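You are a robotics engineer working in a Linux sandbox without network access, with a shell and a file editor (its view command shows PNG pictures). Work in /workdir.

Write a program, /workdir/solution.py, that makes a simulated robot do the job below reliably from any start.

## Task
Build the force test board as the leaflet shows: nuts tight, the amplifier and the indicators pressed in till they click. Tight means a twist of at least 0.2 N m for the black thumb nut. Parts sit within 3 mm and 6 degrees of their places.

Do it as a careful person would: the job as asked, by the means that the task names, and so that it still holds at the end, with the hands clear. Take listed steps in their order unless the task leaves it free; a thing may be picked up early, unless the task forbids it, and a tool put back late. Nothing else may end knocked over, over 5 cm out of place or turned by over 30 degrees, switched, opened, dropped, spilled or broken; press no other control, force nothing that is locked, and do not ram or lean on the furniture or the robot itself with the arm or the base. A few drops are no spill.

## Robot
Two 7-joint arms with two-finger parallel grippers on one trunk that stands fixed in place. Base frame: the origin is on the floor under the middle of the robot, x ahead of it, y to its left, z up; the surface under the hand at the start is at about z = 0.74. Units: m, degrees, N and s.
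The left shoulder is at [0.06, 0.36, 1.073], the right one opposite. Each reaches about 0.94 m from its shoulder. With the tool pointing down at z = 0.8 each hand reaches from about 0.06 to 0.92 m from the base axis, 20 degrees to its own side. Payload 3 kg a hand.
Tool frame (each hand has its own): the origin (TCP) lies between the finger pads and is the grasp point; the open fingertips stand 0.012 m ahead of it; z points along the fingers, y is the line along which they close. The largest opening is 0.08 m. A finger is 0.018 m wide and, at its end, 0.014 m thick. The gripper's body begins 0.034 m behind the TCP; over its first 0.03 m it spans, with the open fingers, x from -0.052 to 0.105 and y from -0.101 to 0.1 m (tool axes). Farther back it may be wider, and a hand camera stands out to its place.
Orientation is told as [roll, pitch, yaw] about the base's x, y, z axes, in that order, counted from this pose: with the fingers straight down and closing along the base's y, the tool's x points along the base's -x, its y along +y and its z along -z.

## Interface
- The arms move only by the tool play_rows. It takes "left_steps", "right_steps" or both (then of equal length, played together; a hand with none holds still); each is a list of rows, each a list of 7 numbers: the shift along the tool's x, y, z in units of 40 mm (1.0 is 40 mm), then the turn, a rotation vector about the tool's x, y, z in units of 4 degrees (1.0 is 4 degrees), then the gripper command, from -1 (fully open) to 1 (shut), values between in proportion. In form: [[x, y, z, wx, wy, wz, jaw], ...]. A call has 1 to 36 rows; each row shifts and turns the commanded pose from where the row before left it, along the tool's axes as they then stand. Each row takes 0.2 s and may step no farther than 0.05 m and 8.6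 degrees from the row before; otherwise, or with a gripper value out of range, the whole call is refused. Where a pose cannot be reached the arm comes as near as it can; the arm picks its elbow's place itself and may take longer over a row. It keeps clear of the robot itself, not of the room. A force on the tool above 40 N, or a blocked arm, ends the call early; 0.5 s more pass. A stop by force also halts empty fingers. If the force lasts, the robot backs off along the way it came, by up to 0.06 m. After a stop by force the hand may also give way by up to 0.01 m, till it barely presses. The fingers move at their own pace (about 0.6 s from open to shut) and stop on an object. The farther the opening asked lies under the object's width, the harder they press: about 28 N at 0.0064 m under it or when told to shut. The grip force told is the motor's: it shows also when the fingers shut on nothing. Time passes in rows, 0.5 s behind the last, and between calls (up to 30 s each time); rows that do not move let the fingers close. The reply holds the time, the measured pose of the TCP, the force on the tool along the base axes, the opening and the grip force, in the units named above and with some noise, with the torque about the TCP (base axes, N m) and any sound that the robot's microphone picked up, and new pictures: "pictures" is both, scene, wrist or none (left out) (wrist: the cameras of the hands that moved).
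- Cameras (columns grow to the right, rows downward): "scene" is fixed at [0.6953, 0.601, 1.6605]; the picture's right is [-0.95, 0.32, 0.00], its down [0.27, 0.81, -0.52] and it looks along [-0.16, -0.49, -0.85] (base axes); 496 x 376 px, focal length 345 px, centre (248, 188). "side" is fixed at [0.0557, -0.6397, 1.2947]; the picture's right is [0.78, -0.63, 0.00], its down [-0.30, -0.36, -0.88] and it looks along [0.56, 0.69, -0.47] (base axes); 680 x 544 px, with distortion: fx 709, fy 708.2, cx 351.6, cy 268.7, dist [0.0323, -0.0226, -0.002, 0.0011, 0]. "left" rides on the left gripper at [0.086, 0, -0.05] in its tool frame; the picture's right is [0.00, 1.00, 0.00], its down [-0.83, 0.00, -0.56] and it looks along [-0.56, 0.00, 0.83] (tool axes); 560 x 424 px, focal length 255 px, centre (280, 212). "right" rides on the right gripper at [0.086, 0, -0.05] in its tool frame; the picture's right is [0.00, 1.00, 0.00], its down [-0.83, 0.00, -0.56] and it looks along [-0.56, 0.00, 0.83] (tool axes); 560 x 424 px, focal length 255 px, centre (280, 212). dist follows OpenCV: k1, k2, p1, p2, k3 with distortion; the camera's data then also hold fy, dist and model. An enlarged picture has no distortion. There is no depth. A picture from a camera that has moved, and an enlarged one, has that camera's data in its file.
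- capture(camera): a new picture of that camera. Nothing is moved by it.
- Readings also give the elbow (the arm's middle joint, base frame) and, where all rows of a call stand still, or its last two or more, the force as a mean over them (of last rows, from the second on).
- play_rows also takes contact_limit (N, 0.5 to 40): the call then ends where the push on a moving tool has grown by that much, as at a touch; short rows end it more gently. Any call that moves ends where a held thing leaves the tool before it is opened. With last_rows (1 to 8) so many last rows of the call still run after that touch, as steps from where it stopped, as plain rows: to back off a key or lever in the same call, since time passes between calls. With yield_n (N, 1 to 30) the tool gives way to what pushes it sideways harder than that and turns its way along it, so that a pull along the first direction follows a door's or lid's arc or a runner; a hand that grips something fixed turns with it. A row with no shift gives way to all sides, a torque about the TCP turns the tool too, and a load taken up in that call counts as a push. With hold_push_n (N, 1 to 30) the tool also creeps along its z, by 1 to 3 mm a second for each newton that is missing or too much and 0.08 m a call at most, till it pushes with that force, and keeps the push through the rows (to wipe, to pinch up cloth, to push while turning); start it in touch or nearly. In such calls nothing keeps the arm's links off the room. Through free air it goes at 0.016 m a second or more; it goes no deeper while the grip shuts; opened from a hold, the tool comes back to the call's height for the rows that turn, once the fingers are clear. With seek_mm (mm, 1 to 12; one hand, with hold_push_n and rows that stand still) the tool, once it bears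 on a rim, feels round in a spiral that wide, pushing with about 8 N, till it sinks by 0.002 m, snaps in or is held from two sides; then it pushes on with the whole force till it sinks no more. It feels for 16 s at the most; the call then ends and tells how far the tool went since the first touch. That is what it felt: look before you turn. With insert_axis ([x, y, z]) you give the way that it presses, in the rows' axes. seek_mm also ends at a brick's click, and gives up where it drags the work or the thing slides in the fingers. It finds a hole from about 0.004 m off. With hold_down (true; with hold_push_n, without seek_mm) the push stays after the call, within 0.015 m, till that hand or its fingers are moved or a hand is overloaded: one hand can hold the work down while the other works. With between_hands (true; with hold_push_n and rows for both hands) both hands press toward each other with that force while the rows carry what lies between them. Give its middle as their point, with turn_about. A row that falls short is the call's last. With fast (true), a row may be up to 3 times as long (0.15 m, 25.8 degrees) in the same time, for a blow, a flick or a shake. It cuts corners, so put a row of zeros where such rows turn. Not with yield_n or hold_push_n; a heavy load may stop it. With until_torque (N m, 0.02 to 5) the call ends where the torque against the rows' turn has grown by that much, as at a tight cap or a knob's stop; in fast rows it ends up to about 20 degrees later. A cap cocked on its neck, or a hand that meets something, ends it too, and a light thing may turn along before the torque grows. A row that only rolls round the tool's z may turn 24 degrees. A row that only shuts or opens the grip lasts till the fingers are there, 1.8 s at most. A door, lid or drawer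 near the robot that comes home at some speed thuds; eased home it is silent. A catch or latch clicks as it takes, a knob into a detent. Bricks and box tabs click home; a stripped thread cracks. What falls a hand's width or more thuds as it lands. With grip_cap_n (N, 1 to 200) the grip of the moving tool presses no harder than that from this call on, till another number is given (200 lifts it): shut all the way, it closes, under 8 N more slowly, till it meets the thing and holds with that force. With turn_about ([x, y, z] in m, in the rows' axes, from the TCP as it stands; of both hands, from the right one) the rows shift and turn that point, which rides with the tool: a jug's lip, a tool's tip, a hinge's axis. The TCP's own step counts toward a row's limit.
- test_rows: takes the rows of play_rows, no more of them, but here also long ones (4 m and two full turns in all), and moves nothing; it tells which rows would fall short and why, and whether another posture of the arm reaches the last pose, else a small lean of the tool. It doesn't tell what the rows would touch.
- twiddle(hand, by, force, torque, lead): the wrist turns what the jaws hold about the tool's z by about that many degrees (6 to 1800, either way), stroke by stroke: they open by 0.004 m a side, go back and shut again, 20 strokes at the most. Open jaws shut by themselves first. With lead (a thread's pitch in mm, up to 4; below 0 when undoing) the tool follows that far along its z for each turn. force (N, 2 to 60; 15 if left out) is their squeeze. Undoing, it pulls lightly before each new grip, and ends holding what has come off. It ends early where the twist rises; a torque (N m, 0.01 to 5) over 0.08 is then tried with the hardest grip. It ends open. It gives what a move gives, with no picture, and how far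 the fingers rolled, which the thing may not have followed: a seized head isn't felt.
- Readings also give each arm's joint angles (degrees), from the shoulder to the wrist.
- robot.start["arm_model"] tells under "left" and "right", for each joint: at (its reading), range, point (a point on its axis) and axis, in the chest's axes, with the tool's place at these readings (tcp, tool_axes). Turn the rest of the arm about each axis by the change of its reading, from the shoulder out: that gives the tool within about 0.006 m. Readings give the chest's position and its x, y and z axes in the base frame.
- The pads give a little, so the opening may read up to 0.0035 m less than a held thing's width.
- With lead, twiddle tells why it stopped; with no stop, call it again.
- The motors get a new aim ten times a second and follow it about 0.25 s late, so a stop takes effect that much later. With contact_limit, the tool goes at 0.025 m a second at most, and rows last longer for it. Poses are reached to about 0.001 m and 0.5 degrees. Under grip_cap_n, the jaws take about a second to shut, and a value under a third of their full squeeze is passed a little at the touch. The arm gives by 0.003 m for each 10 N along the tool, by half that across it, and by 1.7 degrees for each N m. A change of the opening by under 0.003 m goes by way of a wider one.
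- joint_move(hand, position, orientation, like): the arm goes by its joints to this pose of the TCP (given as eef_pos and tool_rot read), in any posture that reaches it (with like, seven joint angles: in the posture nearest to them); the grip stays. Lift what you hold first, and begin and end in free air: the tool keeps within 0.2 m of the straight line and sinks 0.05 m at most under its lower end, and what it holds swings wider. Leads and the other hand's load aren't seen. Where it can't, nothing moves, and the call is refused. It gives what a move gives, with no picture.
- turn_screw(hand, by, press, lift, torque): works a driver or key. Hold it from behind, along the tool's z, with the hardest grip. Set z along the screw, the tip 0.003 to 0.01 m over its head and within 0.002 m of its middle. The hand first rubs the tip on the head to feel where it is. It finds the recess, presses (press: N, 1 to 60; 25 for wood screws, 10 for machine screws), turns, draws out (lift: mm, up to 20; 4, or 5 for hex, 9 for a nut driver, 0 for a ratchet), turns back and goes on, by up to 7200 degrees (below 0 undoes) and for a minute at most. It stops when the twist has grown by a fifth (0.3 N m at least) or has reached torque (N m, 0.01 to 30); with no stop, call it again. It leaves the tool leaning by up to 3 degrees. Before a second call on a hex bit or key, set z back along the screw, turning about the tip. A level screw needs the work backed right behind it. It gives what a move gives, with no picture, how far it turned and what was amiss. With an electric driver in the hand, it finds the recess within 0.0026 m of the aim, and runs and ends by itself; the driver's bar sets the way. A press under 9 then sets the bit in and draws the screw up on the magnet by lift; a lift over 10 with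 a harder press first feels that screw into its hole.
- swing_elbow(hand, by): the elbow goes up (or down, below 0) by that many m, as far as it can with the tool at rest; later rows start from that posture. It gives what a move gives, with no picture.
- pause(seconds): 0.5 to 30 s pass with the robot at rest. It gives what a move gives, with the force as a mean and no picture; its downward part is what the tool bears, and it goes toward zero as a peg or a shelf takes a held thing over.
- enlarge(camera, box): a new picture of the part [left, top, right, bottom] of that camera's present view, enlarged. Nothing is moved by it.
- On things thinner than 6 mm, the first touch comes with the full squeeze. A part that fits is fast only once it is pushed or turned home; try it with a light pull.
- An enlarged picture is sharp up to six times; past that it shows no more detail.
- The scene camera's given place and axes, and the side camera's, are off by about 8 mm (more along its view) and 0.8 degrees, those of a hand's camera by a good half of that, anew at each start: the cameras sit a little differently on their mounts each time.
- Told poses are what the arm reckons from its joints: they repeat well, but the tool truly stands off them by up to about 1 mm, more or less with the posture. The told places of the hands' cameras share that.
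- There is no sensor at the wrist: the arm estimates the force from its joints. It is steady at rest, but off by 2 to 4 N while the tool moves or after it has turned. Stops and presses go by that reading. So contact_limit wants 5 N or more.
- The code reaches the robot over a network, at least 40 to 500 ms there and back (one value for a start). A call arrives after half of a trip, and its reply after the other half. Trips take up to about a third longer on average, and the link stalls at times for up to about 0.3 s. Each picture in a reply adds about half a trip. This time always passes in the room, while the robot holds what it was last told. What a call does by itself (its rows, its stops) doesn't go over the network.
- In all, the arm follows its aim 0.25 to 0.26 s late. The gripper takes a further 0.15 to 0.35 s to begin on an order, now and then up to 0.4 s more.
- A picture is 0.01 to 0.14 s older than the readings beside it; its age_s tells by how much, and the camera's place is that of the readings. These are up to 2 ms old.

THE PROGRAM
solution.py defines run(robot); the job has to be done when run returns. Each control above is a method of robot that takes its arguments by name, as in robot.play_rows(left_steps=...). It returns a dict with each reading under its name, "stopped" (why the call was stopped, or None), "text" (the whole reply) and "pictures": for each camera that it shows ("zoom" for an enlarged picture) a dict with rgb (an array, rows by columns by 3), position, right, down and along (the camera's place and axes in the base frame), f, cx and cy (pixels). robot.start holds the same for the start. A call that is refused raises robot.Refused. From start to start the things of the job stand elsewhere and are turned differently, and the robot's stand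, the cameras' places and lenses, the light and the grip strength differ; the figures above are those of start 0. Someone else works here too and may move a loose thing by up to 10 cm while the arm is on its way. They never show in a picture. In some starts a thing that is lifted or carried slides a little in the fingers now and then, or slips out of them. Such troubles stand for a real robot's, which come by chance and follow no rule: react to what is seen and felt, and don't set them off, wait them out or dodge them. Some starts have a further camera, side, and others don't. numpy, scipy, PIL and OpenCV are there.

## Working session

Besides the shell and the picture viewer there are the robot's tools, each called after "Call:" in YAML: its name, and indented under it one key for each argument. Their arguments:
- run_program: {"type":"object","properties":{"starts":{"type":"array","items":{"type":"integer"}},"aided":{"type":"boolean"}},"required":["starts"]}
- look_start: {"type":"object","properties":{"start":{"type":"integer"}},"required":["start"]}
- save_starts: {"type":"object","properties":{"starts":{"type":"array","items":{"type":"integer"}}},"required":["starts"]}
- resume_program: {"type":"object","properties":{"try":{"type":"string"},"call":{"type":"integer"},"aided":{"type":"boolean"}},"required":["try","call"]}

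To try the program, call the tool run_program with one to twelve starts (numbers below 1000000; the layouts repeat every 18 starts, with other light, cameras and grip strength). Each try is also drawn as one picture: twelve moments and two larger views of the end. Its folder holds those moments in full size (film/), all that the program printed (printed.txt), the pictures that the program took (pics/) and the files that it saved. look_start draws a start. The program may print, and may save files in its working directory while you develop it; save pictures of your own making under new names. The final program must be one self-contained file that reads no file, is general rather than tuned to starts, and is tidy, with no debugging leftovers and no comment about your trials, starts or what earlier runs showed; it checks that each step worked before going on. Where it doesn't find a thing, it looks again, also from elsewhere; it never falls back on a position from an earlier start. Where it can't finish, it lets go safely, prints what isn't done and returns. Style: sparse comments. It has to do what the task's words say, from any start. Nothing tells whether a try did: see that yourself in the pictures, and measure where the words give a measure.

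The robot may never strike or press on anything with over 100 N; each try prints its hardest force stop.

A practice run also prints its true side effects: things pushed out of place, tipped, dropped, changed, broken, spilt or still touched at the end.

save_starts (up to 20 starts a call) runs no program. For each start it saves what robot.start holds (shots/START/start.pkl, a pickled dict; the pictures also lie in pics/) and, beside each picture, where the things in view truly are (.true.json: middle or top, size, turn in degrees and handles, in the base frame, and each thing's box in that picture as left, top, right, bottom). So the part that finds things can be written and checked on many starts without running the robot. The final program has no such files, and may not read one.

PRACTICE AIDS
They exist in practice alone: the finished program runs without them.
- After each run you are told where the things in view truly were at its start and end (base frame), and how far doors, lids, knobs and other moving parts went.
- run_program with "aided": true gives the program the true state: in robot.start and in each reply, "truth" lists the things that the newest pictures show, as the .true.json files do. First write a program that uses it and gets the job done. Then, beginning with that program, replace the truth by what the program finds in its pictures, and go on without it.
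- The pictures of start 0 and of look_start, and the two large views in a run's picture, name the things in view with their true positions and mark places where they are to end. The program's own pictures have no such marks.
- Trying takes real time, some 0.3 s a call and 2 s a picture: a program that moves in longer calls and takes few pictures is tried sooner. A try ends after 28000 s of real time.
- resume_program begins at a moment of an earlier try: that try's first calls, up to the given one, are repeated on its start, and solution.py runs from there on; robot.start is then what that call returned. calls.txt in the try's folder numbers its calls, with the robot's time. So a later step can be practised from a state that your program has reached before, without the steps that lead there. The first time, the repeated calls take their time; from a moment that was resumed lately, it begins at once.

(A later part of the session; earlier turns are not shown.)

```bash
cd /workdir && cat src/g_job.py
```

```text
# ---------------------------------------------------------------- the job

STEPS = (AMPLIFIER,), (DAMPER,), (CELL,), (SPACER,), (PANEL,), (NUT,), (GREEN_LAMP, RED_LAMP)
SNAPPING = AMPLIFIER, GREEN_LAMP, RED_LAMP
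PANEL_TOP = 0.77
NUT_OPENING = NUT.widths[0] * MM + FINGER_GAP
SINK_PER_STROKE = 1.25 * MM * STROKE / 360
PANEL_CORNERS = slab(0, 0, 28, 120, 4)


class Job:
    def __init__(self, robot):
        self.robot = robot
        self.faults = Trouble, robot.Refused
        self.arms = [Arm(robot, "left"), Arm(robot, "right")]
        self.loose, self.fitted, self.misses, self.visits = [], [], [], []
        self.rounds = self.pops_seen_to = 0
        self.tray = self.board = self.bare = self.room = self.hollow = self.leaflet = self.focus = None

    # -- what is known

    def free_seats(self, kind):
        return [k for k in range(len(kind.seats)) if (kind, k) not in self.fitted]

    def built(self):
        return ([self.board.map(solid) for solid in BASE_SOLIDS]
                + [(self.board @ kind.seats[k]).map(kind.shape.points) for kind, k in self.fitted])

    def ground(self):
        return self.bare.plus(self.built())

    def likely(self):
        """Of each tint as many loose parts as are still to be fitted, and any others that showed clearly."""
        groups = {kind.tint: tinted_like(kind) for kind in (*SMALL_KINDS, PANEL)}.values()
        return [part for kinds in groups for rank, part in enumerate(self.candidates(kinds))
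                if part.score > 0.7 or rank < sum(len(self.free_seats(kind)) for kind in kinds)]

    def terrain(self, without=None, hollow=False):
        """All that the hands must keep clear of; unless hollow, tall things count as solid down to the table."""
        parts = [part.points for part in self.likely() if part is not without]
        return (self.hollow if hollow else self.room).plus(self.built() + parts)

    @property
    def clicked(self):
        return any(arm.clicked for arm in self.arms)

    @property
    def pops(self):
        return sum(arm.pops for arm in self.arms)

    def trust(self, part):
        misses = sum(kind is part.kind and norm(place - part.pose.p) < 15 * MM for kind, place in self.misses)
        return part.score - 0.2 * misses

    def visits_to(self, part):
        return sum(norm(place - part.pose.p) < 15 * MM for place in self.visits)

    def candidates(self, kinds):
        return sorted((part for part in self.loose if part.kind in kinds and self.trust(part) > 0.25),
                      key=self.trust, reverse=True)

    def forget(self, part):
        self.loose = [other for other in self.loose if other is not part]

    def is_built_in(self, part):
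        reach = 0.6 * min(part.kind.radius, 0.02)
        return (any(norm(part.pose.p - self.board.map(kind.seats[k].p)) < reach for kind, k in self.fitted)
                or self.lies_on_board(part) and np.median(self.ground().above(part.points)) < -MM)

    def lies_on_board(self, part):
        return bool(np.all(np.abs(self.board.inverse().map(part.pose.p)[:2]) < vec(42, 127) * MM))

    def seat_under(self, part):
        """The free seat that the part already stands on, if any."""
        for k in self.free_seats(part.kind):
            off = (self.board @ part.kind.seats[k]).inverse() @ part.pose
            askew = angle_apart(off.R, part.kind.likenesses.R).min()
            if norm(off.p[:2]) < 3 * MM and off.p[2] < part.kind.touch and askew < 20:
                return k
        return None

    # -- getting about

    def go(self, arm, goal, terrain, load=np.zeros((0, 3))):
        """Takes the tool to the goal through free air; load holds the points of what it carries."""
        openings = sorted((arm.width, arm.width if arm.holding else 0.04 * (1 - arm.jaw)))
        points = np.vstack([finger_points(*openings), load])
        way = plan_way(arm, terrain, goal, points, hub_of(self.tray))
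        arm.parked = False
        if not arm.move(*way):
            raise Trouble("the hand was stopped on its way")
        if not arm.is_near(goal) and arm.is_near(goal, 5):
            arm.move(goal, contact_limit=8)
        if not arm.is_near(goal):
            arm.balks.append(goal)
            arm.unwind()
            raise Trouble("the hand didn't get there")

    def park(self, arm, terrain):
        if not arm.parked:
            arm.set_opening(0.08 if arm.pose.p[2] > 0.95 else arm.width)
            self.go(arm, arm.rest, terrain)
            arm.parked = True

    def unwind_arms(self):
        for arm in filter(lambda arm: arm.wound_up, self.arms):
            with suppress(*self.faults):
                self.park(arm, self.terrain())
                arm.unwind()

    def travel(self, arm, goal, terrain, **options):
        self.park(self.arms[arm is self.arms[0]], terrain)
        self.go(arm, goal, terrain, **options)

    def arm_for(self, place):
        return max(self.arms, key=lambda arm: arm.sign * place[1] - 0.1 * arm.parked)

    def views_of(self, arm, points, distance, count, margin=None, turned=False):
        """Pictures of the points from several sides; enlarged ones if a margin is given."""
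        terrain, views = self.terrain(), []
        poses = viewpoints(arm, terrain, self.terrain(hollow=True), points, distance, count, turned)
        while poses:
            pose = poses.pop(int(np.argmin(arm.travel_time(Pose.stack(poses)))))
            if margin is None:
                self.open_wide(arm, terrain)
            try:
                self.travel(arm, pose, terrain)
            except Trouble:
                continue
            views.append(arm.look() if margin is None else arm.zoom(points, margin))
        if len(views) < 2:
            raise Trouble("too few places to look from")
        return views

    def open_wide(self, arm, terrain):
        if arm.jaw > -1:
            lift = max(0.0, 20 * MM - terrain.above(arm.aim.map(OPEN_FINGERS), 7).min())
            arm.move(arm.aim.shifted(min(lift, 0.08) * UP))
            arm.grip(0.08)

    # -- looking round

    def locate_panel(self):
        for arm in self.arms:
            panel = find_panel(arm.view(self.robot.start["pictures"][arm.side]), PANEL_TOP)
            if panel:
                return panel
        for x, y, arm in itertools.product((0.55, 0.45, 0.65), (0.25, 0.05), self.arms):
            other = self.arms[arm is self.arms[0]]
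            other.move(other.rest)
            arm.move(Pose(vec(x, arm.sign * y, 1.05), TOOL_DOWN))
            panel = find_panel(arm.look(), PANEL_TOP)
            if panel:
                return panel
        raise Trouble("the panel isn't in sight")

    def lay_out(self, tray, leaflets, reach, clutter=None):
        self.tray = self.board = tray
        self.bare = Terrain.table(tray).plus(tray.map(solid) for solid in TRAY_SOLIDS)
        backed = self.bare.plus(solid for foot in leaflets for solid in leaflet_solids(foot))
        self.room = backed.plus(fences(tray, reach) + (clutter.columns() if clutter else []))
        self.hollow = backed.plus(fences(tray, 690), clutter) if clutter else self.room

    def true_camera(self, arm, panel):
        for distance in (0.27, 0.3, 0.25):
            views = self.views_of(arm, panel.map(PANEL_CORNERS), distance, 5, 12 * MM, turned=True)
            try:
                arm.mount, panel = calibrate(views, panel, arm.look())
                arm.cast = colour_cast(views, panel.map(PANEL_CORNERS))
                return panel
            except Trouble:
                panel = find_panel(arm.look(), panel.p[2] + 4 * MM) or panel
        raise Trouble(f"the {arm.side} camera can't be trued")

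    def sweep(self, arm, forward=0.0):
        """Wide pictures of this arm's half of the table."""
        terrain, views = self.terrain(), []
        self.open_wide(arm, terrain)
        for x, y in ((0.02, 0.09), (0.02, 0.28), (0.02, 0.47), (-0.13, 0.47), (-0.13, 0.28), (-0.13, 0.09)):
            pose = Pose(self.tray.p + vec(x + forward, arm.sign * y, 0.29), TOOL_DOWN)
            line = [pose.shifted(t * (arm.shoulder + 0.45 * EX - pose.p) * vec(1, 1, 0)) for t in np.linspace(0, 1, 30)]
            try:
                self.travel(arm, next((pose for pose in line if arm.strain(pose, terrain) < 0.7), pose), terrain)
            except Trouble:
                continue
            views.append(arm.look())
        return views

    def sweep_again(self):
        """Wide pictures of the whole table, from other places than the time before."""
        self.rounds += 1
        forward = (0.0, -0.07, 0.05)[self.rounds % 3]
        return [view for arm in sorted(self.arms, key=lambda arm: arm.parked) for view in self.sweep(arm, forward)]

    def survey(self):
        panel = self.locate_panel()
        tray = Pose(panel.p - PANEL_REST.p, np.eye(3))
        self.lay_out(tray, [tray @ at(195, y, TABLE_LEVEL) for y in (-100, 100)], 420)
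        views = []
        for arm in self.arms:
            panel = self.true_camera(arm, panel)
            views += self.sweep(arm)
        tray = tray.at_height(panel.p[2] - PANEL_REST.p[2])
        while True:
            near = [view for view in views if abs(view.tool.p[1] - tray.p[1]) < 0.35]
            base = find_base(near, tray, 24) or find_base(near, tray, 108)
            self.leaflet = base and find_leaflet(near, base)
            if self.leaflet:
                break
            if self.rounds > 1:
                raise Trouble("the board's base or the leaflet doesn't show")
            views += self.sweep_again()
        self.lay_out(base, [self.leaflet], 580, find_clutter(views, base))
        self.loose = [Part(PANEL, panel, 1.0)]
        self.take_stock(views)

    def take_stock(self, views):
        panels = [part.points for part in self.loose if part.kind is PANEL]
        found = find_parts(views, self.ground().plus(panels), self.hollow, self.leaflet)
        known = self.loose + [part for part in found if not self.is_built_in(part)]
        self.loose = [part for tint in (*LEAST_TINT, PANEL.tint)
                      for part in distinct(part for part in known if part.kind.tint == tint)]
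        if self.free_seats(PANEL) and not panels:
            poses = (find_panel(view, self.tray.p[2] + top * MM) for view in views for top in (10, 40, -10))
            self.loose += [Part(PANEL, pose, 1.0) for pose in itertools.islice(filter(None, poses), 1)]

    def look_round(self, place):
        ring = vec(*place[:2], self.tray.p[2]) + 0.09 * spokes(8)
        self.take_stock(self.views_of(self.arm_for(place), ring, 0.28, 3))

    def look_everywhere(self):
        self.misses = self.misses[len(self.misses) // 2:]
        self.take_stock(self.sweep_again())
        with suppress(Trouble):
            self.look_round(self.board.p + 0.07 * spokes(4)[self.rounds % 4])

    def inspect(self, part):
        """What lies there and how, from close by."""
        def recognised(near):
            return [recognise(kind, views, near, ground) for kind in tinted_like(part.kind)]

        if part.kind is PANEL:
            sight = part.pose.map(PANEL_CORNERS), 0.26, 2, 10 * MM
        else:
            sight = part.pose.p[None], 0.19, 2 + (self.trust(part) < 0.5), part.kind.radius + 12 * MM
        self.focus = part.pose.p
        self.misses.append((part.kind, part.pose.p))
        views, ground = self.views_of(self.arm_for(part.pose.p), *sight), self.ground()
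        found = max(recognised(part.pose), key=lambda part: part.score)
        if 0.2 < found.score < 0.65:
            found = max(found, *recognised(found.pose), key=lambda part: part.score)
        self.forget(part)
        if found.score < 0.5 or self.is_built_in(found):
            if part.score < 0.5:
                self.focus = None
            raise Trouble(f"the {part.kind.name} isn't where it was seen")
        self.misses = [(kind, place) for kind, place in self.misses if norm(place - found.pose.p) > 15 * MM]
        self.loose = [other for other in self.loose if len(distinct([other, found])) > 1] + [found]
        return found

    def sight_board(self, arm, views, *in_the_way):
        shape, seat = (BASE_SHAPE, at(0, 0, 0)) if self.free_seats(PANEL) else (PANEL_SHAPE, PANEL.seats[0])
        expected = self.board @ seat
        tries = [expected.shifted(2 * MM * way) for way in (0 * UP, *spokes(8))]
        covers = (AMPLIFIER,) if self.free_seats(PANEL) else (NUT, GREEN_LAMP, RED_LAMP)
        covers = [(self.board @ kind.seats[k]).map(kind.shape.points) for kind, k in self.fitted if kind in covers]
        for view in views:
            fingers = np.split(view.tool.map(finger_points(arm.width, arm.width)), 2)
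            view.hidden = outline(view, *covers, *fingers, *in_the_way, grow=3)
        fits = fit(shape, views, tries, stiffness((2, 2, 0.5), (0.05, 0.05, 0.3)), reach=2.5)
        best = max(fits, key=lambda found: found.support - 1.5 * norm(found.pose.p - expected.p) / MM)
        for view in views:
            view.hidden[:] = False
        if best.score > 0.45:
            self.board = best.pose @ seat.inverse()

    # -- picking and placing

    def pick(self, move, kind, terrain):
        arm, over = move.arm, (move.source @ move.hold).shifted(move.lift)
        arm.set_opening(move.width + FINGER_GAP)
        self.travel(arm, over.shifted(move.slide), terrain)
        if not move.slide.any():
            return self.grasp(move, kind)
        try:
            if not arm.move(over, contact_limit=6):
                raise Trouble(f"the hand was stopped on its way to the {kind.name}")
            self.grasp(move, kind)
        finally:
            arm.move(over.shifted(move.slide), step=0.015)

    def grasp(self, move, kind):
        """From over the part: looks once more, grips it and lifts it."""
        arm, source, way = move.arm, move.source, unit(move.lift)
        view = arm.zoom(source.p, min(kind.radius, 0.06) + 8 * MM)
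        spin = 0.01 if kind.round and abs(source.R[2, 2]) > 0.9 else 2
        seen = fit(kind.shape, [view], [source.shifted(3 * MM * v) for v in (0 * UP, *spokes(6))],
                   stiffness((5, 5, 0.2), (0.3, 0.3, spin)), reach=3)[0]
        if seen.score < 0.4 * self.terrain(hollow=True).in_sight(view.eye.p, source.map(kind.shape.points[::5])) ** 2:
            raise Trouble(f"the {kind.name} has moved")
        tool = (seen.pose if seen.score > 0.4 else source) @ move.hold
        arm.move(tool.shifted(move.lift))
        free = arm.move(tool, contact_limit=8)
        if free or (arm.pose.p - tool.p) @ way < 2.5 * MM:
            if not free:
                arm.move(arm.aim.shifted(1.5 * MM * way))
            arm.grip(0)
            if arm.holding and (move.rough or abs(arm.width + MM - move.width) < 3 * MM):
                arm.move(tool.shifted(move.lift), step=0.012)
                if not arm.holding:
                    raise Trouble(f"the {kind.name} has slipped out")
                return
            arm.grip(max(move.width, arm.width) + FINGER_GAP)
        arm.move(tool.shifted(move.lift))
        arm.balks.append(tool)
        raise Trouble(f"the fingers didn't get the {kind.name}")

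    def carry(self, move, kind, terrain, pose):
        self.travel(move.arm, pose @ move.hold, terrain, load=move.hold.inverse().map(kind.shape.points[::3]))
        if not move.arm.holding:
            raise Trouble(f"the {kind.name} has slipped out")

    def let_go(self, arm):
        arm.grip(arm.width + FINGER_GAP)
        arm.move(arm.aim.shifted(0.035 * UP), step=0.015)

    def lay_down(self, move, kind, terrain, targets):
        target, lift, index = plan_release(move, terrain, kind, targets, 6 * MM)
        self.carry(move, kind, terrain, target.shifted(0.035 * UP))
        move.arm.move((target @ move.hold).shifted((lift - MM) * UP), contact_limit=6)
        self.let_go(move.arm)
        self.loose.append(Part(kind, squared(kind, targets[index]), 0.9))

    def line_up(self, move, kind, terrain, over):
        """Holds the part at that height over a free seat, by what the camera shows of both."""
        def plan():
            return plan_release(move, terrain, kind, [self.board @ kind.seats[k] for k in seats], kind.entry + 2 * MM)

        arm, seats = move.arm, self.free_seats(kind)
        target, lift, index = plan()
        for _ in range(4):
            self.carry(move, kind, terrain, target.shifted(over * UP))
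            view = arm.zoom([target.p + over * UP, target.p + 0.3 * kind.touch * UP], min(kind.radius, 0.05) + 22 * MM)
            held = held_pose(kind, view, view.tool @ move.hold.inverse())
            if held is None:
                raise Trouble(f"the {kind.name} doesn't show in the hand")
            move = move._replace(hold=held.inverse() @ view.tool)
            if kind is not PANEL:
                self.sight_board(arm, [view], held.map(kind.shape.points))
            target, lift, index = plan()
            tool = target @ move.hold
            if arm.is_near(tool.shifted(over * UP), 1.7):
                return move, tool, min(lift, kind.entry + 2 * MM), seats[index]
        raise Trouble(f"the {kind.name} won't line up")

    def insert(self, move, kind, terrain):
        """Puts the held part on a free seat, and gives that seat."""
        arm, over, snaps = move.arm, kind.touch + 0.02, kind in SNAPPING
        for _ in range(2):
            move, tool, lift, seat = self.line_up(move, kind, terrain, over)
            arm.move(tool.shifted(over * UP))
            low = max(lift - 3 * MM, 2 * MM) if snaps else lift  # a catch is left for the fingertips to press in
            if arm.move(tool.shifted((kind.touch + 4 * MM) * UP), contact_limit=8):
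                arm.move(tool.shifted(low * UP), step=2 * MM, contact_limit=6)
            caught = min(low + 1.5 * MM, kind.entry) if snaps else max(lift, kind.thread) + 2 * MM
            if arm.holding and not arm.clicked and arm.pose.p[2] - tool.p[2] > caught:
                arm.push(12 if snaps else 8, seek_mm=4)
            if arm.clicked or not arm.holding or arm.pose.p[2] - tool.p[2] < (kind.entry + kind.touch) / 2:
                if snaps:
                    arm.move(arm.pose.shifted(0.5 * MM * UP))  # fingertips that bear on the panel catch as they open
                self.let_go(arm)
                return seat
            arm.move(arm.aim.at_height(tool.p[2] + over), step=0.01)
        raise Trouble(f"the {kind.name} won't go on")

    # -- making a part fast

    def stand_over(self, kind, seat, opening, tried):
        """Brings a hand upright over the seat, turned so that it can work there with that opening; gives its arm."""
        terrain = self.terrain()
        tools = Pose.stack([Pose(seat.p + (kind.top + FINGERTIP + 2 * MM) * UP, tool_axes(yaw))
                            for yaw in range(0, 360, 15)])
        costs = np.minimum(terrain.crowding(tools.shifted(kind.entry * UP), finger_points(opening, opening)), 20)
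        costs += sum(5 * (angle_apart(tools.R, R) < 50) for R in tried)
        rolls = ROLLS if kind is NUT else ROLLS[:1]
        costs = np.array([costs + 0.3 * arm.travel_time(tools) + 2 * arm.parked
                          + 8 * np.max([arm.strain(tools @ roll, terrain) for roll in rolls], 0)
                          for arm in self.arms])
        a, k = np.unravel_index(costs.argmin(), costs.shape)
        self.travel(self.arms[a], tools.take(k).at_height(seat.p[2] + kind.touch + 0.035), terrain)
        return self.arms[a]

    def gauge(self, arm, kind, k):
        """How high over its seat the part sits; None if it doesn't show there."""
        seat = self.board @ kind.seats[k]
        view = arm.zoom([seat.p, seat.p + kind.touch * UP], min(kind.radius, 0.05) + 20 * MM)
        if kind is not PANEL:
            self.sight_board(arm, [view], seat.map(kind.shape.points))
            seat = self.board @ kind.seats[k]
        tries = [seat.shifted(height * UP) for height in np.arange(0, kind.touch + 2 * MM, 1.5 * MM)]
        best = fit(kind.shape, [view], tries, stiffness((0.7, 0.7, 2), (1, 1, 0.3)), reach=2)[0]
        shown = best.score > 0.4 and has_tint(kind, [view], best.pose)
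        upside_down = kind is AMPLIFIER and turned_over([view], best.pose)
        return best.pose.p[2] - seat.p[2] if shown and not upside_down else None

    def press(self, arm, kind, place, opening):
        """Pushes the part home with the fingertips, or rubs it off a ledge of the stud."""
        start = arm.aim
        arm.grip(opening)
        arm.move(Pose(place + (kind.top + FINGERTIP - 2 * MM) * UP, start.R), step=3 * MM, contact_limit=7)
        if kind in SNAPPING:
            for force in (12, 20, 28):
                if not self.clicked:
                    arm.push(force)
        else:
            arm.rub(8, 2.5 * MM)
        arm.move(start, step=0.015)

    def screw(self, arm, seat, height):
        """Turns the nut down from that height, and on till the hardest grip slips on it."""
        start, lowest = arm.aim, Pose(seat.p + 7.7 * MM * UP, arm.aim.R)
        arm.grip(NUT_OPENING)
        arm.move(lowest.at_height(start.p[2]))
        arm.move(lowest.shifted(max(height, 0) * UP), contact_limit=8)
        arm.grip(0)
        held = abs(arm.width + MM - NUT.widths[0] * MM) < 3 * MM
        strokes = max(4 if arm.squeeze > 30 else 8, round(height / SINK_PER_STROKE) + 1)
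        heights = np.maximum(height - SINK_PER_STROKE * np.arange(strokes + 1), 0)
        arm.set_opening(NUT_OPENING)
        turned = held and all(arm.stroke(lowest, *pair) for pair in zip(heights, heights[1:]))
        arm.hold()
        arm.move(arm.aim.at_height(start.p[2]), step=0.015)
        return turned

    def make_fast(self, kind, k, known_upright):
        """Sees that the part is on its seat and pressed or screwed home."""
        opening = NUT_OPENING if kind is NUT else 12 * MM * kind.flips
        blind, efforts = [], 0
        for _ in range(7):
            arm = self.stand_over(kind, self.board @ kind.seats[k], opening, blind)
            height = self.gauge(arm, kind, k)
            seat = self.board @ kind.seats[k]
            if height is None:
                blind.append(arm.aim.R)
                if len(blind) > 2:
                    break
            elif kind is NUT and height < NUT.entry:
                if efforts and height < 1.2 * MM:
                    return
                efforts = self.screw(arm, seat, height) and height < 1.2 * MM
            elif height < 2 * MM and (kind not in SNAPPING or self.clicked):
                return
            elif height < 2 * MM and efforts > 1:
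                if not known_upright:
                    break
                print(f"the {kind.name} sits flush after two hard presses, but gave no click")
                return
            else:
                self.press(arm, kind, seat.p + min(height, kind.touch) * UP, 12 * MM if kind is NUT else opening)
                efforts += kind in SNAPPING
        raise Trouble(f"the {kind.name} isn't home")

    # -- the steps

    def next_part(self, kinds):
        def promise(part):
            lying = part.kind.shape is LAMP_SHAPE and part.pose.axis[2] < 0.7
            strayed = part.score > 0.65 and self.lies_on_board(part)
            return (min(self.trust(part), 0.55) + 0.01 * part.score + 0.3 * strayed + 0.05 * lying
                    - 0.04 * self.visits_to(part))

        wanted = [kind for kind in kinds if self.free_seats(kind)]
        for _ in range(2):
            spare = [kind for kind in tinted_like(wanted[0])
                     if len(self.candidates([kind])) > len(self.free_seats(kind))]
            parts = self.candidates(wanted) or [part for part in self.candidates(spare) if part.score < 0.7]
            if parts:
                return max(parts, key=promise)
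            self.look_everywhere()
        raise Trouble(f"no {wanted[0].name} is in sight")

    def plan(self, part):
        """What to move next for this part's sake: itself, or else a thing in its way. Gives that part and the move."""
        def shift(thing):
            return plan_shift(self.arms, self.terrain(without=thing), self.terrain(without=thing, hollow=True),
                              self.tray, thing, 1 + min(self.visits_to(part), 4))

        kind, terrain = part.kind, self.terrain(without=part)
        goals = [(self.board @ kind.seats[k]).shifted(kind.entry * UP) for k in self.free_seats(kind)]
        others = [other for other in self.likely() if other is not part and other.kind is not PANEL]
        in_the_way = [other for other in others if self.free_seats(PANEL) and self.lies_on_board(other)]
        if not in_the_way:
            move, tight = plan_move(self.arms, terrain, self.tray, part, goals), goals[0].p
            if move is None and has_room(self.arms, terrain, kind, goals):
                move, tight = shift(part), part.pose.p
            if move:
                return part, move._replace(targets=None) if move.targets is goals else move
            others.sort(key=lambda other: norm(other.pose.p - tight))
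            in_the_way = [other for other in others if norm(other.pose.p - tight) < 0.13]
        for other in in_the_way[:3]:
            other = self.inspect(other)
            move = shift(other)
            if move:
                return other, move
        raise Trouble(f"no room for the fingers round the {kind.name}")

    def bring(self, part):
        """Carries a part a stage on; gives the seat if that was the last stage."""
        part, move = self.plan(part)
        kind, terrain = part.kind, self.terrain(without=part)
        if kind is PANEL:
            corners = self.board.map(slab(0, 0, 40, 125, 30))
            self.sight_board(move.arm, self.views_of(move.arm, corners, 0.26, 2, 10 * MM))
        self.forget(part)
        self.pick(move, kind, terrain)
        try:
            if move.targets:
                return self.lay_down(move, kind, terrain, move.targets)
            return self.insert(move, kind, terrain)
        except self.faults:
            back = move.source.p - move.arm.pose.p
            self.focus = move.arm.pose.p + min(0.08, norm(back)) * unit(back)
            if move.arm.holding:
                move.arm.balks.append(move.arm.pose)
                self.lay_down(move, kind, terrain, [move.source])
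                self.focus = None
            raise

    def advance(self, kinds):
        """Fits one part, or brings it a stage nearer to that."""
        self.focus = None
        self.unwind_arms()
        part = self.inspect(self.next_part(kinds))
        kind, seat = part.kind, self.seat_under(part)
        self.visits.append(part.pose.p)
        if kind not in kinds or not self.free_seats(kind):
            return
        self.await_click()
        found_on_seat = seat is not None
        if not found_on_seat:
            seat = self.bring(part)
        if seat is not None:
            self.forget(part)
            self.secure(kind, seat, found_on_seat)

    def await_click(self):
        for arm in self.arms:
            arm.clicked = False

    def secure(self, kind, seat, known_upright):
        self.focus = self.board.map(kind.seats[seat].p)
        self.make_fast(kind, seat, known_upright)
        self.fitted.append((kind, seat))
        self.visits = []
        self.loose = [other for other in self.loose if not self.is_built_in(other)]

    def press_again(self):
        """A pop means that some part has left its catch, though it may look seated."""
        print("heard a pop: pressing the parts home again")
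        pops, exposed = self.pops, (AMPLIFIER,) if self.free_seats(PANEL) else (GREEN_LAMP, RED_LAMP)
        for kind, seat in [entry for entry in self.fitted if entry[0] in exposed]:
            self.fitted.remove((kind, seat))
            self.await_click()
            self.secure(kind, seat, True)
        self.pops_seen_to = pops

    def set_down(self, arm):
        """Lowers what the hand still holds till it bears on something, and lets go."""
        hand = arm.aim.map(np.vstack([finger_points(arm.width, arm.width), BODY_POINTS]))
        arm.move(arm.aim.shifted((3 * MM - self.terrain().above(hand, 2).min()) * UP), contact_limit=6)
        self.focus = arm.pose.p
        self.let_go(arm)

    def complete(self, steps):
        """Does the last of these steps, and any earlier one that has come undone."""
        for _ in range(16 + 8 * sum(len(kind.seats) for kind in steps[-1])):
            pending = [kinds for kinds in steps if any(map(self.free_seats, kinds))]
            try:
                if pending:
                    self.advance(pending[0])
                elif self.pops > self.pops_seen_to:
                    self.press_again()
                else:
                    return
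            except self.faults as trouble:
                print("trying again:", trouble)
                with suppress(*self.faults):
                    for arm in filter(lambda arm: arm.holding, self.arms):
                        self.set_down(arm)
                    if self.focus is not None:
                        self.look_round(self.focus)
        raise Trouble(f"gave up on the {steps[-1][-1].name}")

    def withdraw(self):
        for arm in self.arms if self.room else ():
            with suppress(*self.faults):
                if arm.holding:
                    self.set_down(arm)
                self.park(arm, self.terrain())


def run(robot):
    job = Job(robot)
    try:
        job.survey()
        for last in range(len(STEPS)):
            job.complete(STEPS[:last + 1])
        print("The board is built.")
    except job.faults as trouble:
        missing = [kind.name for kinds in STEPS for kind in kinds for _ in job.free_seats(kind)]
        print(f"Stopped: {trouble}. Not done: {', '.join(missing) or 'a part may be out of its catch'}.")
    job.withdraw()
```

```bash
cd /workdir && for s in 141 142 143 144 145 146 147 148 149 150 151 152; do echo -n "$s: "; grep -ciE "snap|click" runs/035_start$s/log.txt; done; grep -iE "snap|click" runs/035_start152/log.txt | cut -c1-220; cat dev/show.py; tail -25 runs/035_start152/log.txt | cut -c1-200
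```

```text
141: 21
142: 21
143: 22
144: 22
145: 23
146: 23
147: 21
148: 22
149: 22
150: 23
151: 23
152: 22
 163.1  let go [590.4 106.1 790.1] w29.5 click False
 172.7    > r [590.4 107.0 801.2] F [-2.3, -0.2, 4.9] w0.0 heard: snap
 215.2  let go [589.0 10.8 789.0] w36.3 click False
 252.1  let go [588.5 199.4 788.7] w36.6 click False
 319.4  let go [588.0 10.9 788.8] w32.9 click False
 366.0  let go [589.4 202.0 789.3] w32.9 click False
 402.7  let go [589.8 200.2 806.2] w22.3 click False
 438.4  let go [589.4 11.2 804.3] w22.3 click False
 476.1  let go [589.8 106.2 808.2] w54.9 click False
 518.5  let go [589.3 11.0 828.4] w26.0 click False
 675.8  let go [592.3 199.4 829.2] w26.4 click False
 831.7  let go [429.8 16.7 758.2] w15.8 click False
 866.9  let go [607.6 70.7 821.5] w12.7 click False
 876.8    > r [602.8 78.9 832.8] F [-0.3, -1.1, 0.6] w0.0 heard: snap | stopped in row 9 (right hand): TOUCH
 911.4  let go [577.3 107.4 821.3] w12.7 click False
 921.5    > r [578.8 106.6 832.9] F [-0.4, 0.2, 1.6] w0.0 heard: snap | stopped in row 8 (right hand): TOUCH
 960.1  let go [604.6 132.2 818.5] w13.0 click False
 969.0    > r [603.5 132.6 833.0] F [-1.7, -0.9, 2.9] w0.0 heard: snap | stopped in row 8 (right hand): TOUCH
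1014.7  let go [578.8 53.4 819.7] w13.0 click False
1024.0    > r [578.5 51.6 832.9] F [-0.2, -0.2, 1.5] w0.0 heard: snap | stopped in row 9 (right hand): TOUCH
1054.7  let go [578.8 159.1 818.5] w13.0 click False
1063.9    > r [579.4 160.3 833.0] F [0.4, 1.9, 1.8] w0.0 heard: snap
"""show.py RUN tag[:kind] ... | picN ...  -> tmp/m.png with the recorded fits drawn"""
import sys; sys.path.insert(0,'/workdir/dev')
from data import *
S=lib(); from S import *
SH={k.name:k.shape for k in (*SMALL_KINDS,PANEL)}; SH['BASE']=BASE_SHAPE
KD={k.name:k for k in (*SMALL_KINDS,PANEL)}
class Run:
    def __init__(s,name):
        s.dir=glob.glob(f'/workdir/runs/{name}' if '_' in str(name) else f'/workdir/runs/*_start{name}'); s.dir=sorted(s.dir)[-1]
        D=pickle.load(open(s.dir+'/D.pkl','rb')); s.views={v['n']:v for v in D['views']}; s.rec=D['rec']
        s.files=[f for f in sorted(glob.glob(s.dir+'/pics/*.png'),key=lambda f:int(os.path.basename(f).split('_')[0])) if '/000_' not in f]; s.start=int(s.dir.split('start')[1])
    def view(s,n,cast=np.ones(3)):
        v=s.views[n]; V=View(loadpic(s.files[n-1]),v['tcp'],v['mount'],v.get('cast',cast)); V.n=n; return V
if __name__=='__main__':
    ims=[]
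    for a in sys.argv[1:]:
        if a[0]=='r': R=Run(a[1:]); continue
        if a[0]=='c': cols=int(a[1:]); continue
        raw=a[-1]=='!'; a=a.rstrip('!')
        for n in ([int(a)] if a.isdigit() else [r['views'][0] for r in R.rec if r['tag']==a.split(':')[0] and a.split(':')[-1] in r['kind']+r['tag']]):
            v=R.view(n); im=np.uint8(255*(v.rgb[:,:,::-1]/255.)**0.8).copy(); txt='%d/%d'%(R.start,n)
            if not raw:
                rs=[r for r in R.rec if n in r['views']]
                for grp in (('inspect',),('pre',),('hand','hand2'),('board',),('gauge',)):
                    g=[r for r in rs if r['tag'] in grp]
                    if g: r=max(g,key=lambda r:r['score']); draw(S,v,SH[r['kind']],Pose(*r['pose']),im); txt+=' %s %.2f'%(r['tag'][:2],r['score'])
            im=cv2.resize(im,(496,376),interpolation=cv2.INTER_AREA); cv2.putText(im,txt,(4,16),0,.55,(0,255,255),2); ims.append(im)
    cols=globals().get('cols',3)
    while len(ims)%cols and len(ims)>cols: ims.append(ims[0]*0)
    cv2.imwrite('/workdir/tmp/m.png',np.vstack([np.hstack(ims[i:i+cols]) for i in range(0,len(ims),cols)]))
1007.4  lined [578.6 53.2 817.6] tilt10 yaw90 lift 3.5 i 3
1014.7  let go [578.8 53.4 819.7] w13.0 click False
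1019.5  board pic[124] s0.59 d[-0.0 -2.0 0.1] 0.0deg [0.3 1.0 -0.9] -0.14
1019.5  gauge red indicator 3 pic[124] s0.66 d[0.2 0.1 1.5] 0.0deg h 1.5
1019.5  press
1024.0    > r [578.5 51.6 832.9] F [-0.2, -0.2, 1.5] w0.0 heard: snap | stopped in row 9 (right hand): TOUCH
1027.0  board pic[125] s0.61 d[0.2 -1.4 0.1] 0.1deg [0.5 1.0 -0.9] -0.19
1027.0  gauge red indicator 3 pic[125] s0.62 d[0.1 0.1 0.2] 0.0deg h 0.2
1027.0 DONE red indicator 3 
1032.1 INSPECT red indicator ([49.2 -190.9 -1.3] t22 h-142 y38) s0.57 -> red indicator ([47.7 -191.1 0.8] t0 h147 y-10) s0.76 [126, 127] 
1032.1  plan right w14 pitch0 at [-0.0 -0.0 7.2] tilt0 yaw95  to None strain 0.0 crowd 0.0
1043.9  pick pic[128] s0.75 d[-0.1 -1.4 -0.0] 0.0deg w13.0 g36 
1047.4  hand pic129 s0.64 moved [-0.1 -0.1 0.1] 0.2deg
1047.4  board pic[129] s0.81 d[0.1 0.2 0.0] 0.1deg [0.7 1.1 -0.8] -0.24
1047.4  lined [579.1 159.9 816.3] tilt0 yaw105 lift 3.5 i 0
1054.7  let go [578.8 159.1 818.5] w13.0 click False
1059.4  board pic[130] s0.77 d[0.1 0.3 0.1] 0.0deg [0.8 1.4 -0.7] -0.22
1059.4  gauge red indicator 0 pic[130] s0.69 d[-0.0 0.0 1.1] 0.0deg h 1.1
1059.4  press
1063.9    > r [579.4 160.3 833.0] F [0.4, 1.9, 1.8] w0.0 heard: snap
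1066.9  board pic[131] s0.78 d[-0.2 0.0 0.0] 0.0deg [0.6 1.4 -0.7] -0.26
1066.9  gauge red indicator 0 pic[131] s0.74 d[0.2 0.1 -0.4] 0.0deg h -0.4
1066.9 DONE red indicator 0 
1066.9 PRINT The board is built.
1071.9 END cpu 95.9 MB 444
```

View /workdir/runs/035_start152/film.png

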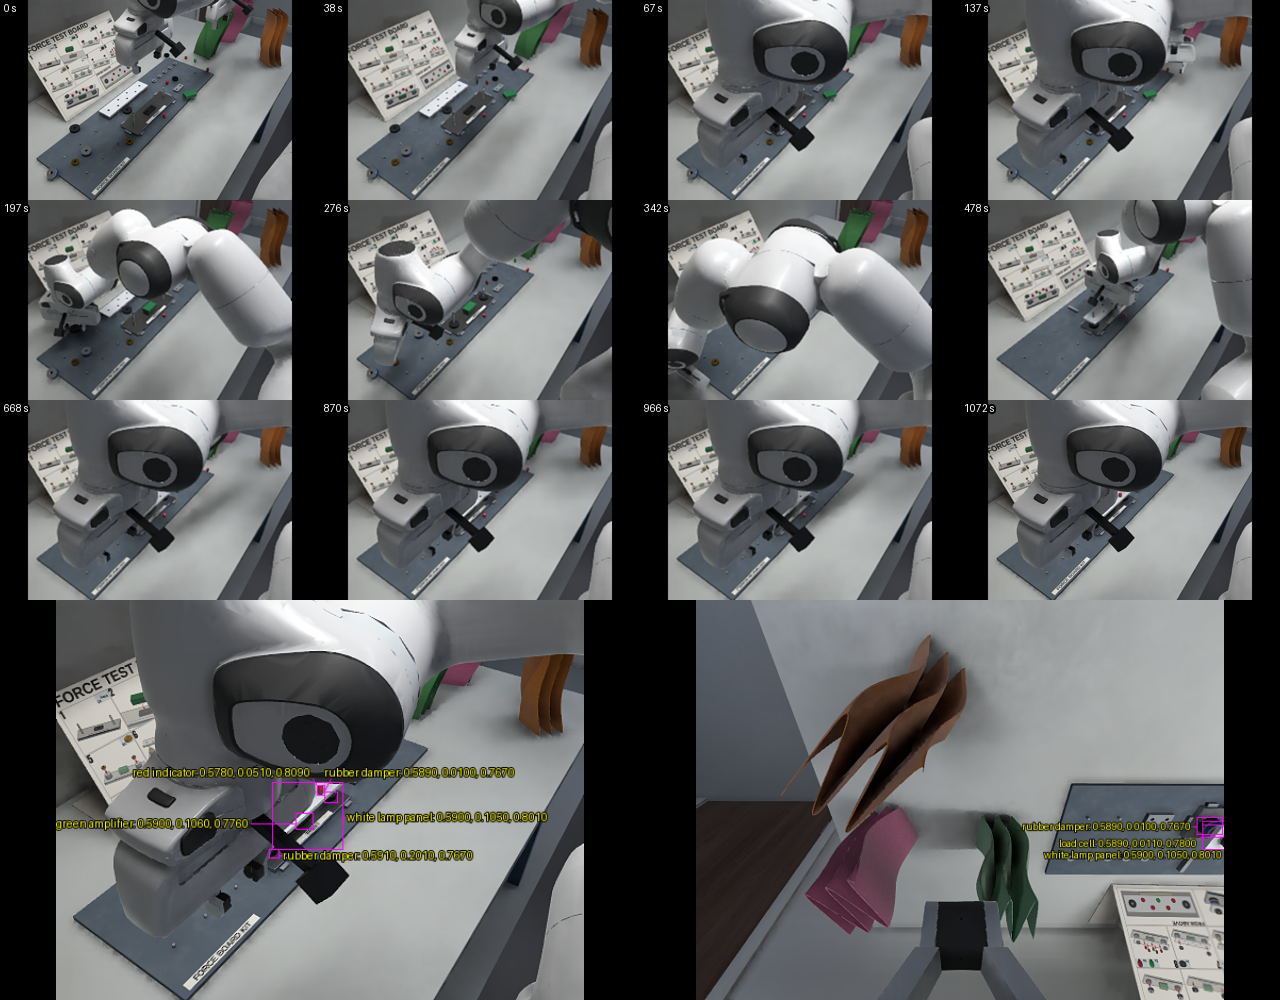

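```bash
cd /workdir && for s in 141 142 143 144 145 146 147 148 149 150 151 152; do echo -n "$s: snaps "; grep -c "heard: snap" runs/035_start$s/log.txt; done; for s in 145 150 152; do grep -E "gauge .*indicator" runs/035_start$s/log.txt | cut -c1-100; echo; done
```

```text
141: snaps 6
142: snaps 6
143: snaps 6
144: snaps 6
145: snaps 6
146: snaps 6
147: snaps 6
148: snaps 6
149: snaps 6
150: snaps 6
151: snaps 6
152: snaps 6
 718.7  gauge red indicator 3 pic[94] s0.76 d[0.1 0.3 0.9] 0.0deg h 0.9
 725.1  gauge red indicator 3 pic[95] s0.73 d[0.3 0.1 0.1] 0.0deg h 0.1
 812.8  gauge red indicator 1 pic[103] s0.69 d[-0.2 -0.1 0.9] 0.1deg h 0.9
 819.1  gauge red indicator 1 pic[104] s0.67 d[-0.2 -0.0 -0.2] 0.1deg h -0.2
 859.8  gauge red indicator 2 pic[109] s0.78 d[-0.2 0.2 1.2] 0.0deg h 1.2
 866.2  gauge red indicator 2 pic[110] s0.77 d[0.1 0.1 -0.0] 0.0deg h -0.0
 904.3  gauge red indicator 0 pic[115] s0.64 d[-0.1 0.6 2.0] 0.1deg h 2.0
 910.3  gauge red indicator 0 pic[116] s0.59 d[0.1 0.3 0.0] 0.1deg h 0.0
 944.7  gauge green indicator 0 pic[122] s0.65 d[0.2 -0.1 0.9] 0.0deg h 0.9
 950.8  gauge green indicator 0 pic[123] s0.69 d[-0.0 -0.2 -0.2] 0.0deg h -0.2

 746.0  gauge red indicator 2 pic[94] s0.77 d[-0.3 0.2 2.0] 0.1deg h 2.0
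 752.5  gauge red indicator 2 pic[95] s0.70 d[-0.4 -0.0 1.0] 0.1deg h 1.0
 785.5  gauge green indicator 0 pic[100] s0.73 d[-0.3 -0.1 0.8] 0.0deg h 0.8
 792.0  gauge green indicator 0 pic[101] s0.70 d[0.0 0.1 0.1] 0.1deg h 0.1
 821.8  gauge red indicator 3 pic[106] s0.80 d[0.6 0.0 1.0] 0.1deg h 1.0
 828.0  gauge red indicator 3 pic[107] s0.72 d[0.3 -0.0 -0.2] 0.1deg h -0.2
 865.7  gauge red indicator 1 pic[112] s0.68 d[0.0 0.1 2.0] 0.1deg h 2.0
 872.1  gauge red indicator 1 pic[113] s0.59 d[0.0 0.1 0.4] 0.1deg h 0.4
1026.0  gauge red indicator 0 pic[135] s0.75 d[-0.1 0.2 0.2] 0.0deg h 0.2
1032.3  gauge red indicator 0 pic[136] s0.71 d[-0.0 -0.2 -0.9] 0.0deg h -0.9

 872.4  gauge red indicator 2 pic[106] s0.68 d[0.2 0.4 1.1] 0.0deg h 1.1
 879.8  gauge red indicator 2 pic[107] s0.68 d[0.2 0.1 0.2] 0.0deg h 0.2
 917.1  gauge green indicator 0 pic[112] s0.73 d[0.4 0.3 0.8] 0.1deg h 0.8
 924.5  gauge green indicator 0 pic[113] s0.69 d[0.3 0.2 0.1] 0.1deg h 0.1
 964.5  gauge red indicator 1 pic[118] s0.69 d[-0.1 0.2 1.1] 0.0deg h 1.1
 972.0  gauge red indicator 1 pic[119] s0.68 d[-0.2 0.0 -0.1] 0.0deg h -0.1
1019.5  gauge red indicator 3 pic[124] s0.66 d[0.2 0.1 1.5] 0.0deg h 1.5
1027.0  gauge red indicator 3 pic[125] s0.62 d[0.1 0.1 0.2] 0.0deg h 0.2
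1059.4  gauge red indicator 0 pic[130] s0.69 d[-0.0 0.0 1.1] 0.0deg h 1.1
1066.9  gauge red indicator 0 pic[131] s0.74 d[0.2 0.1 -0.4] 0.0deg h -0.4
```

```bash
cd /workdir && python3 dev/show.py r035_start145 c3 116! 123! 121! r035_start150 113! 136! 134! r035_start152 119! 125! 131!
```

```text
(no output)
```

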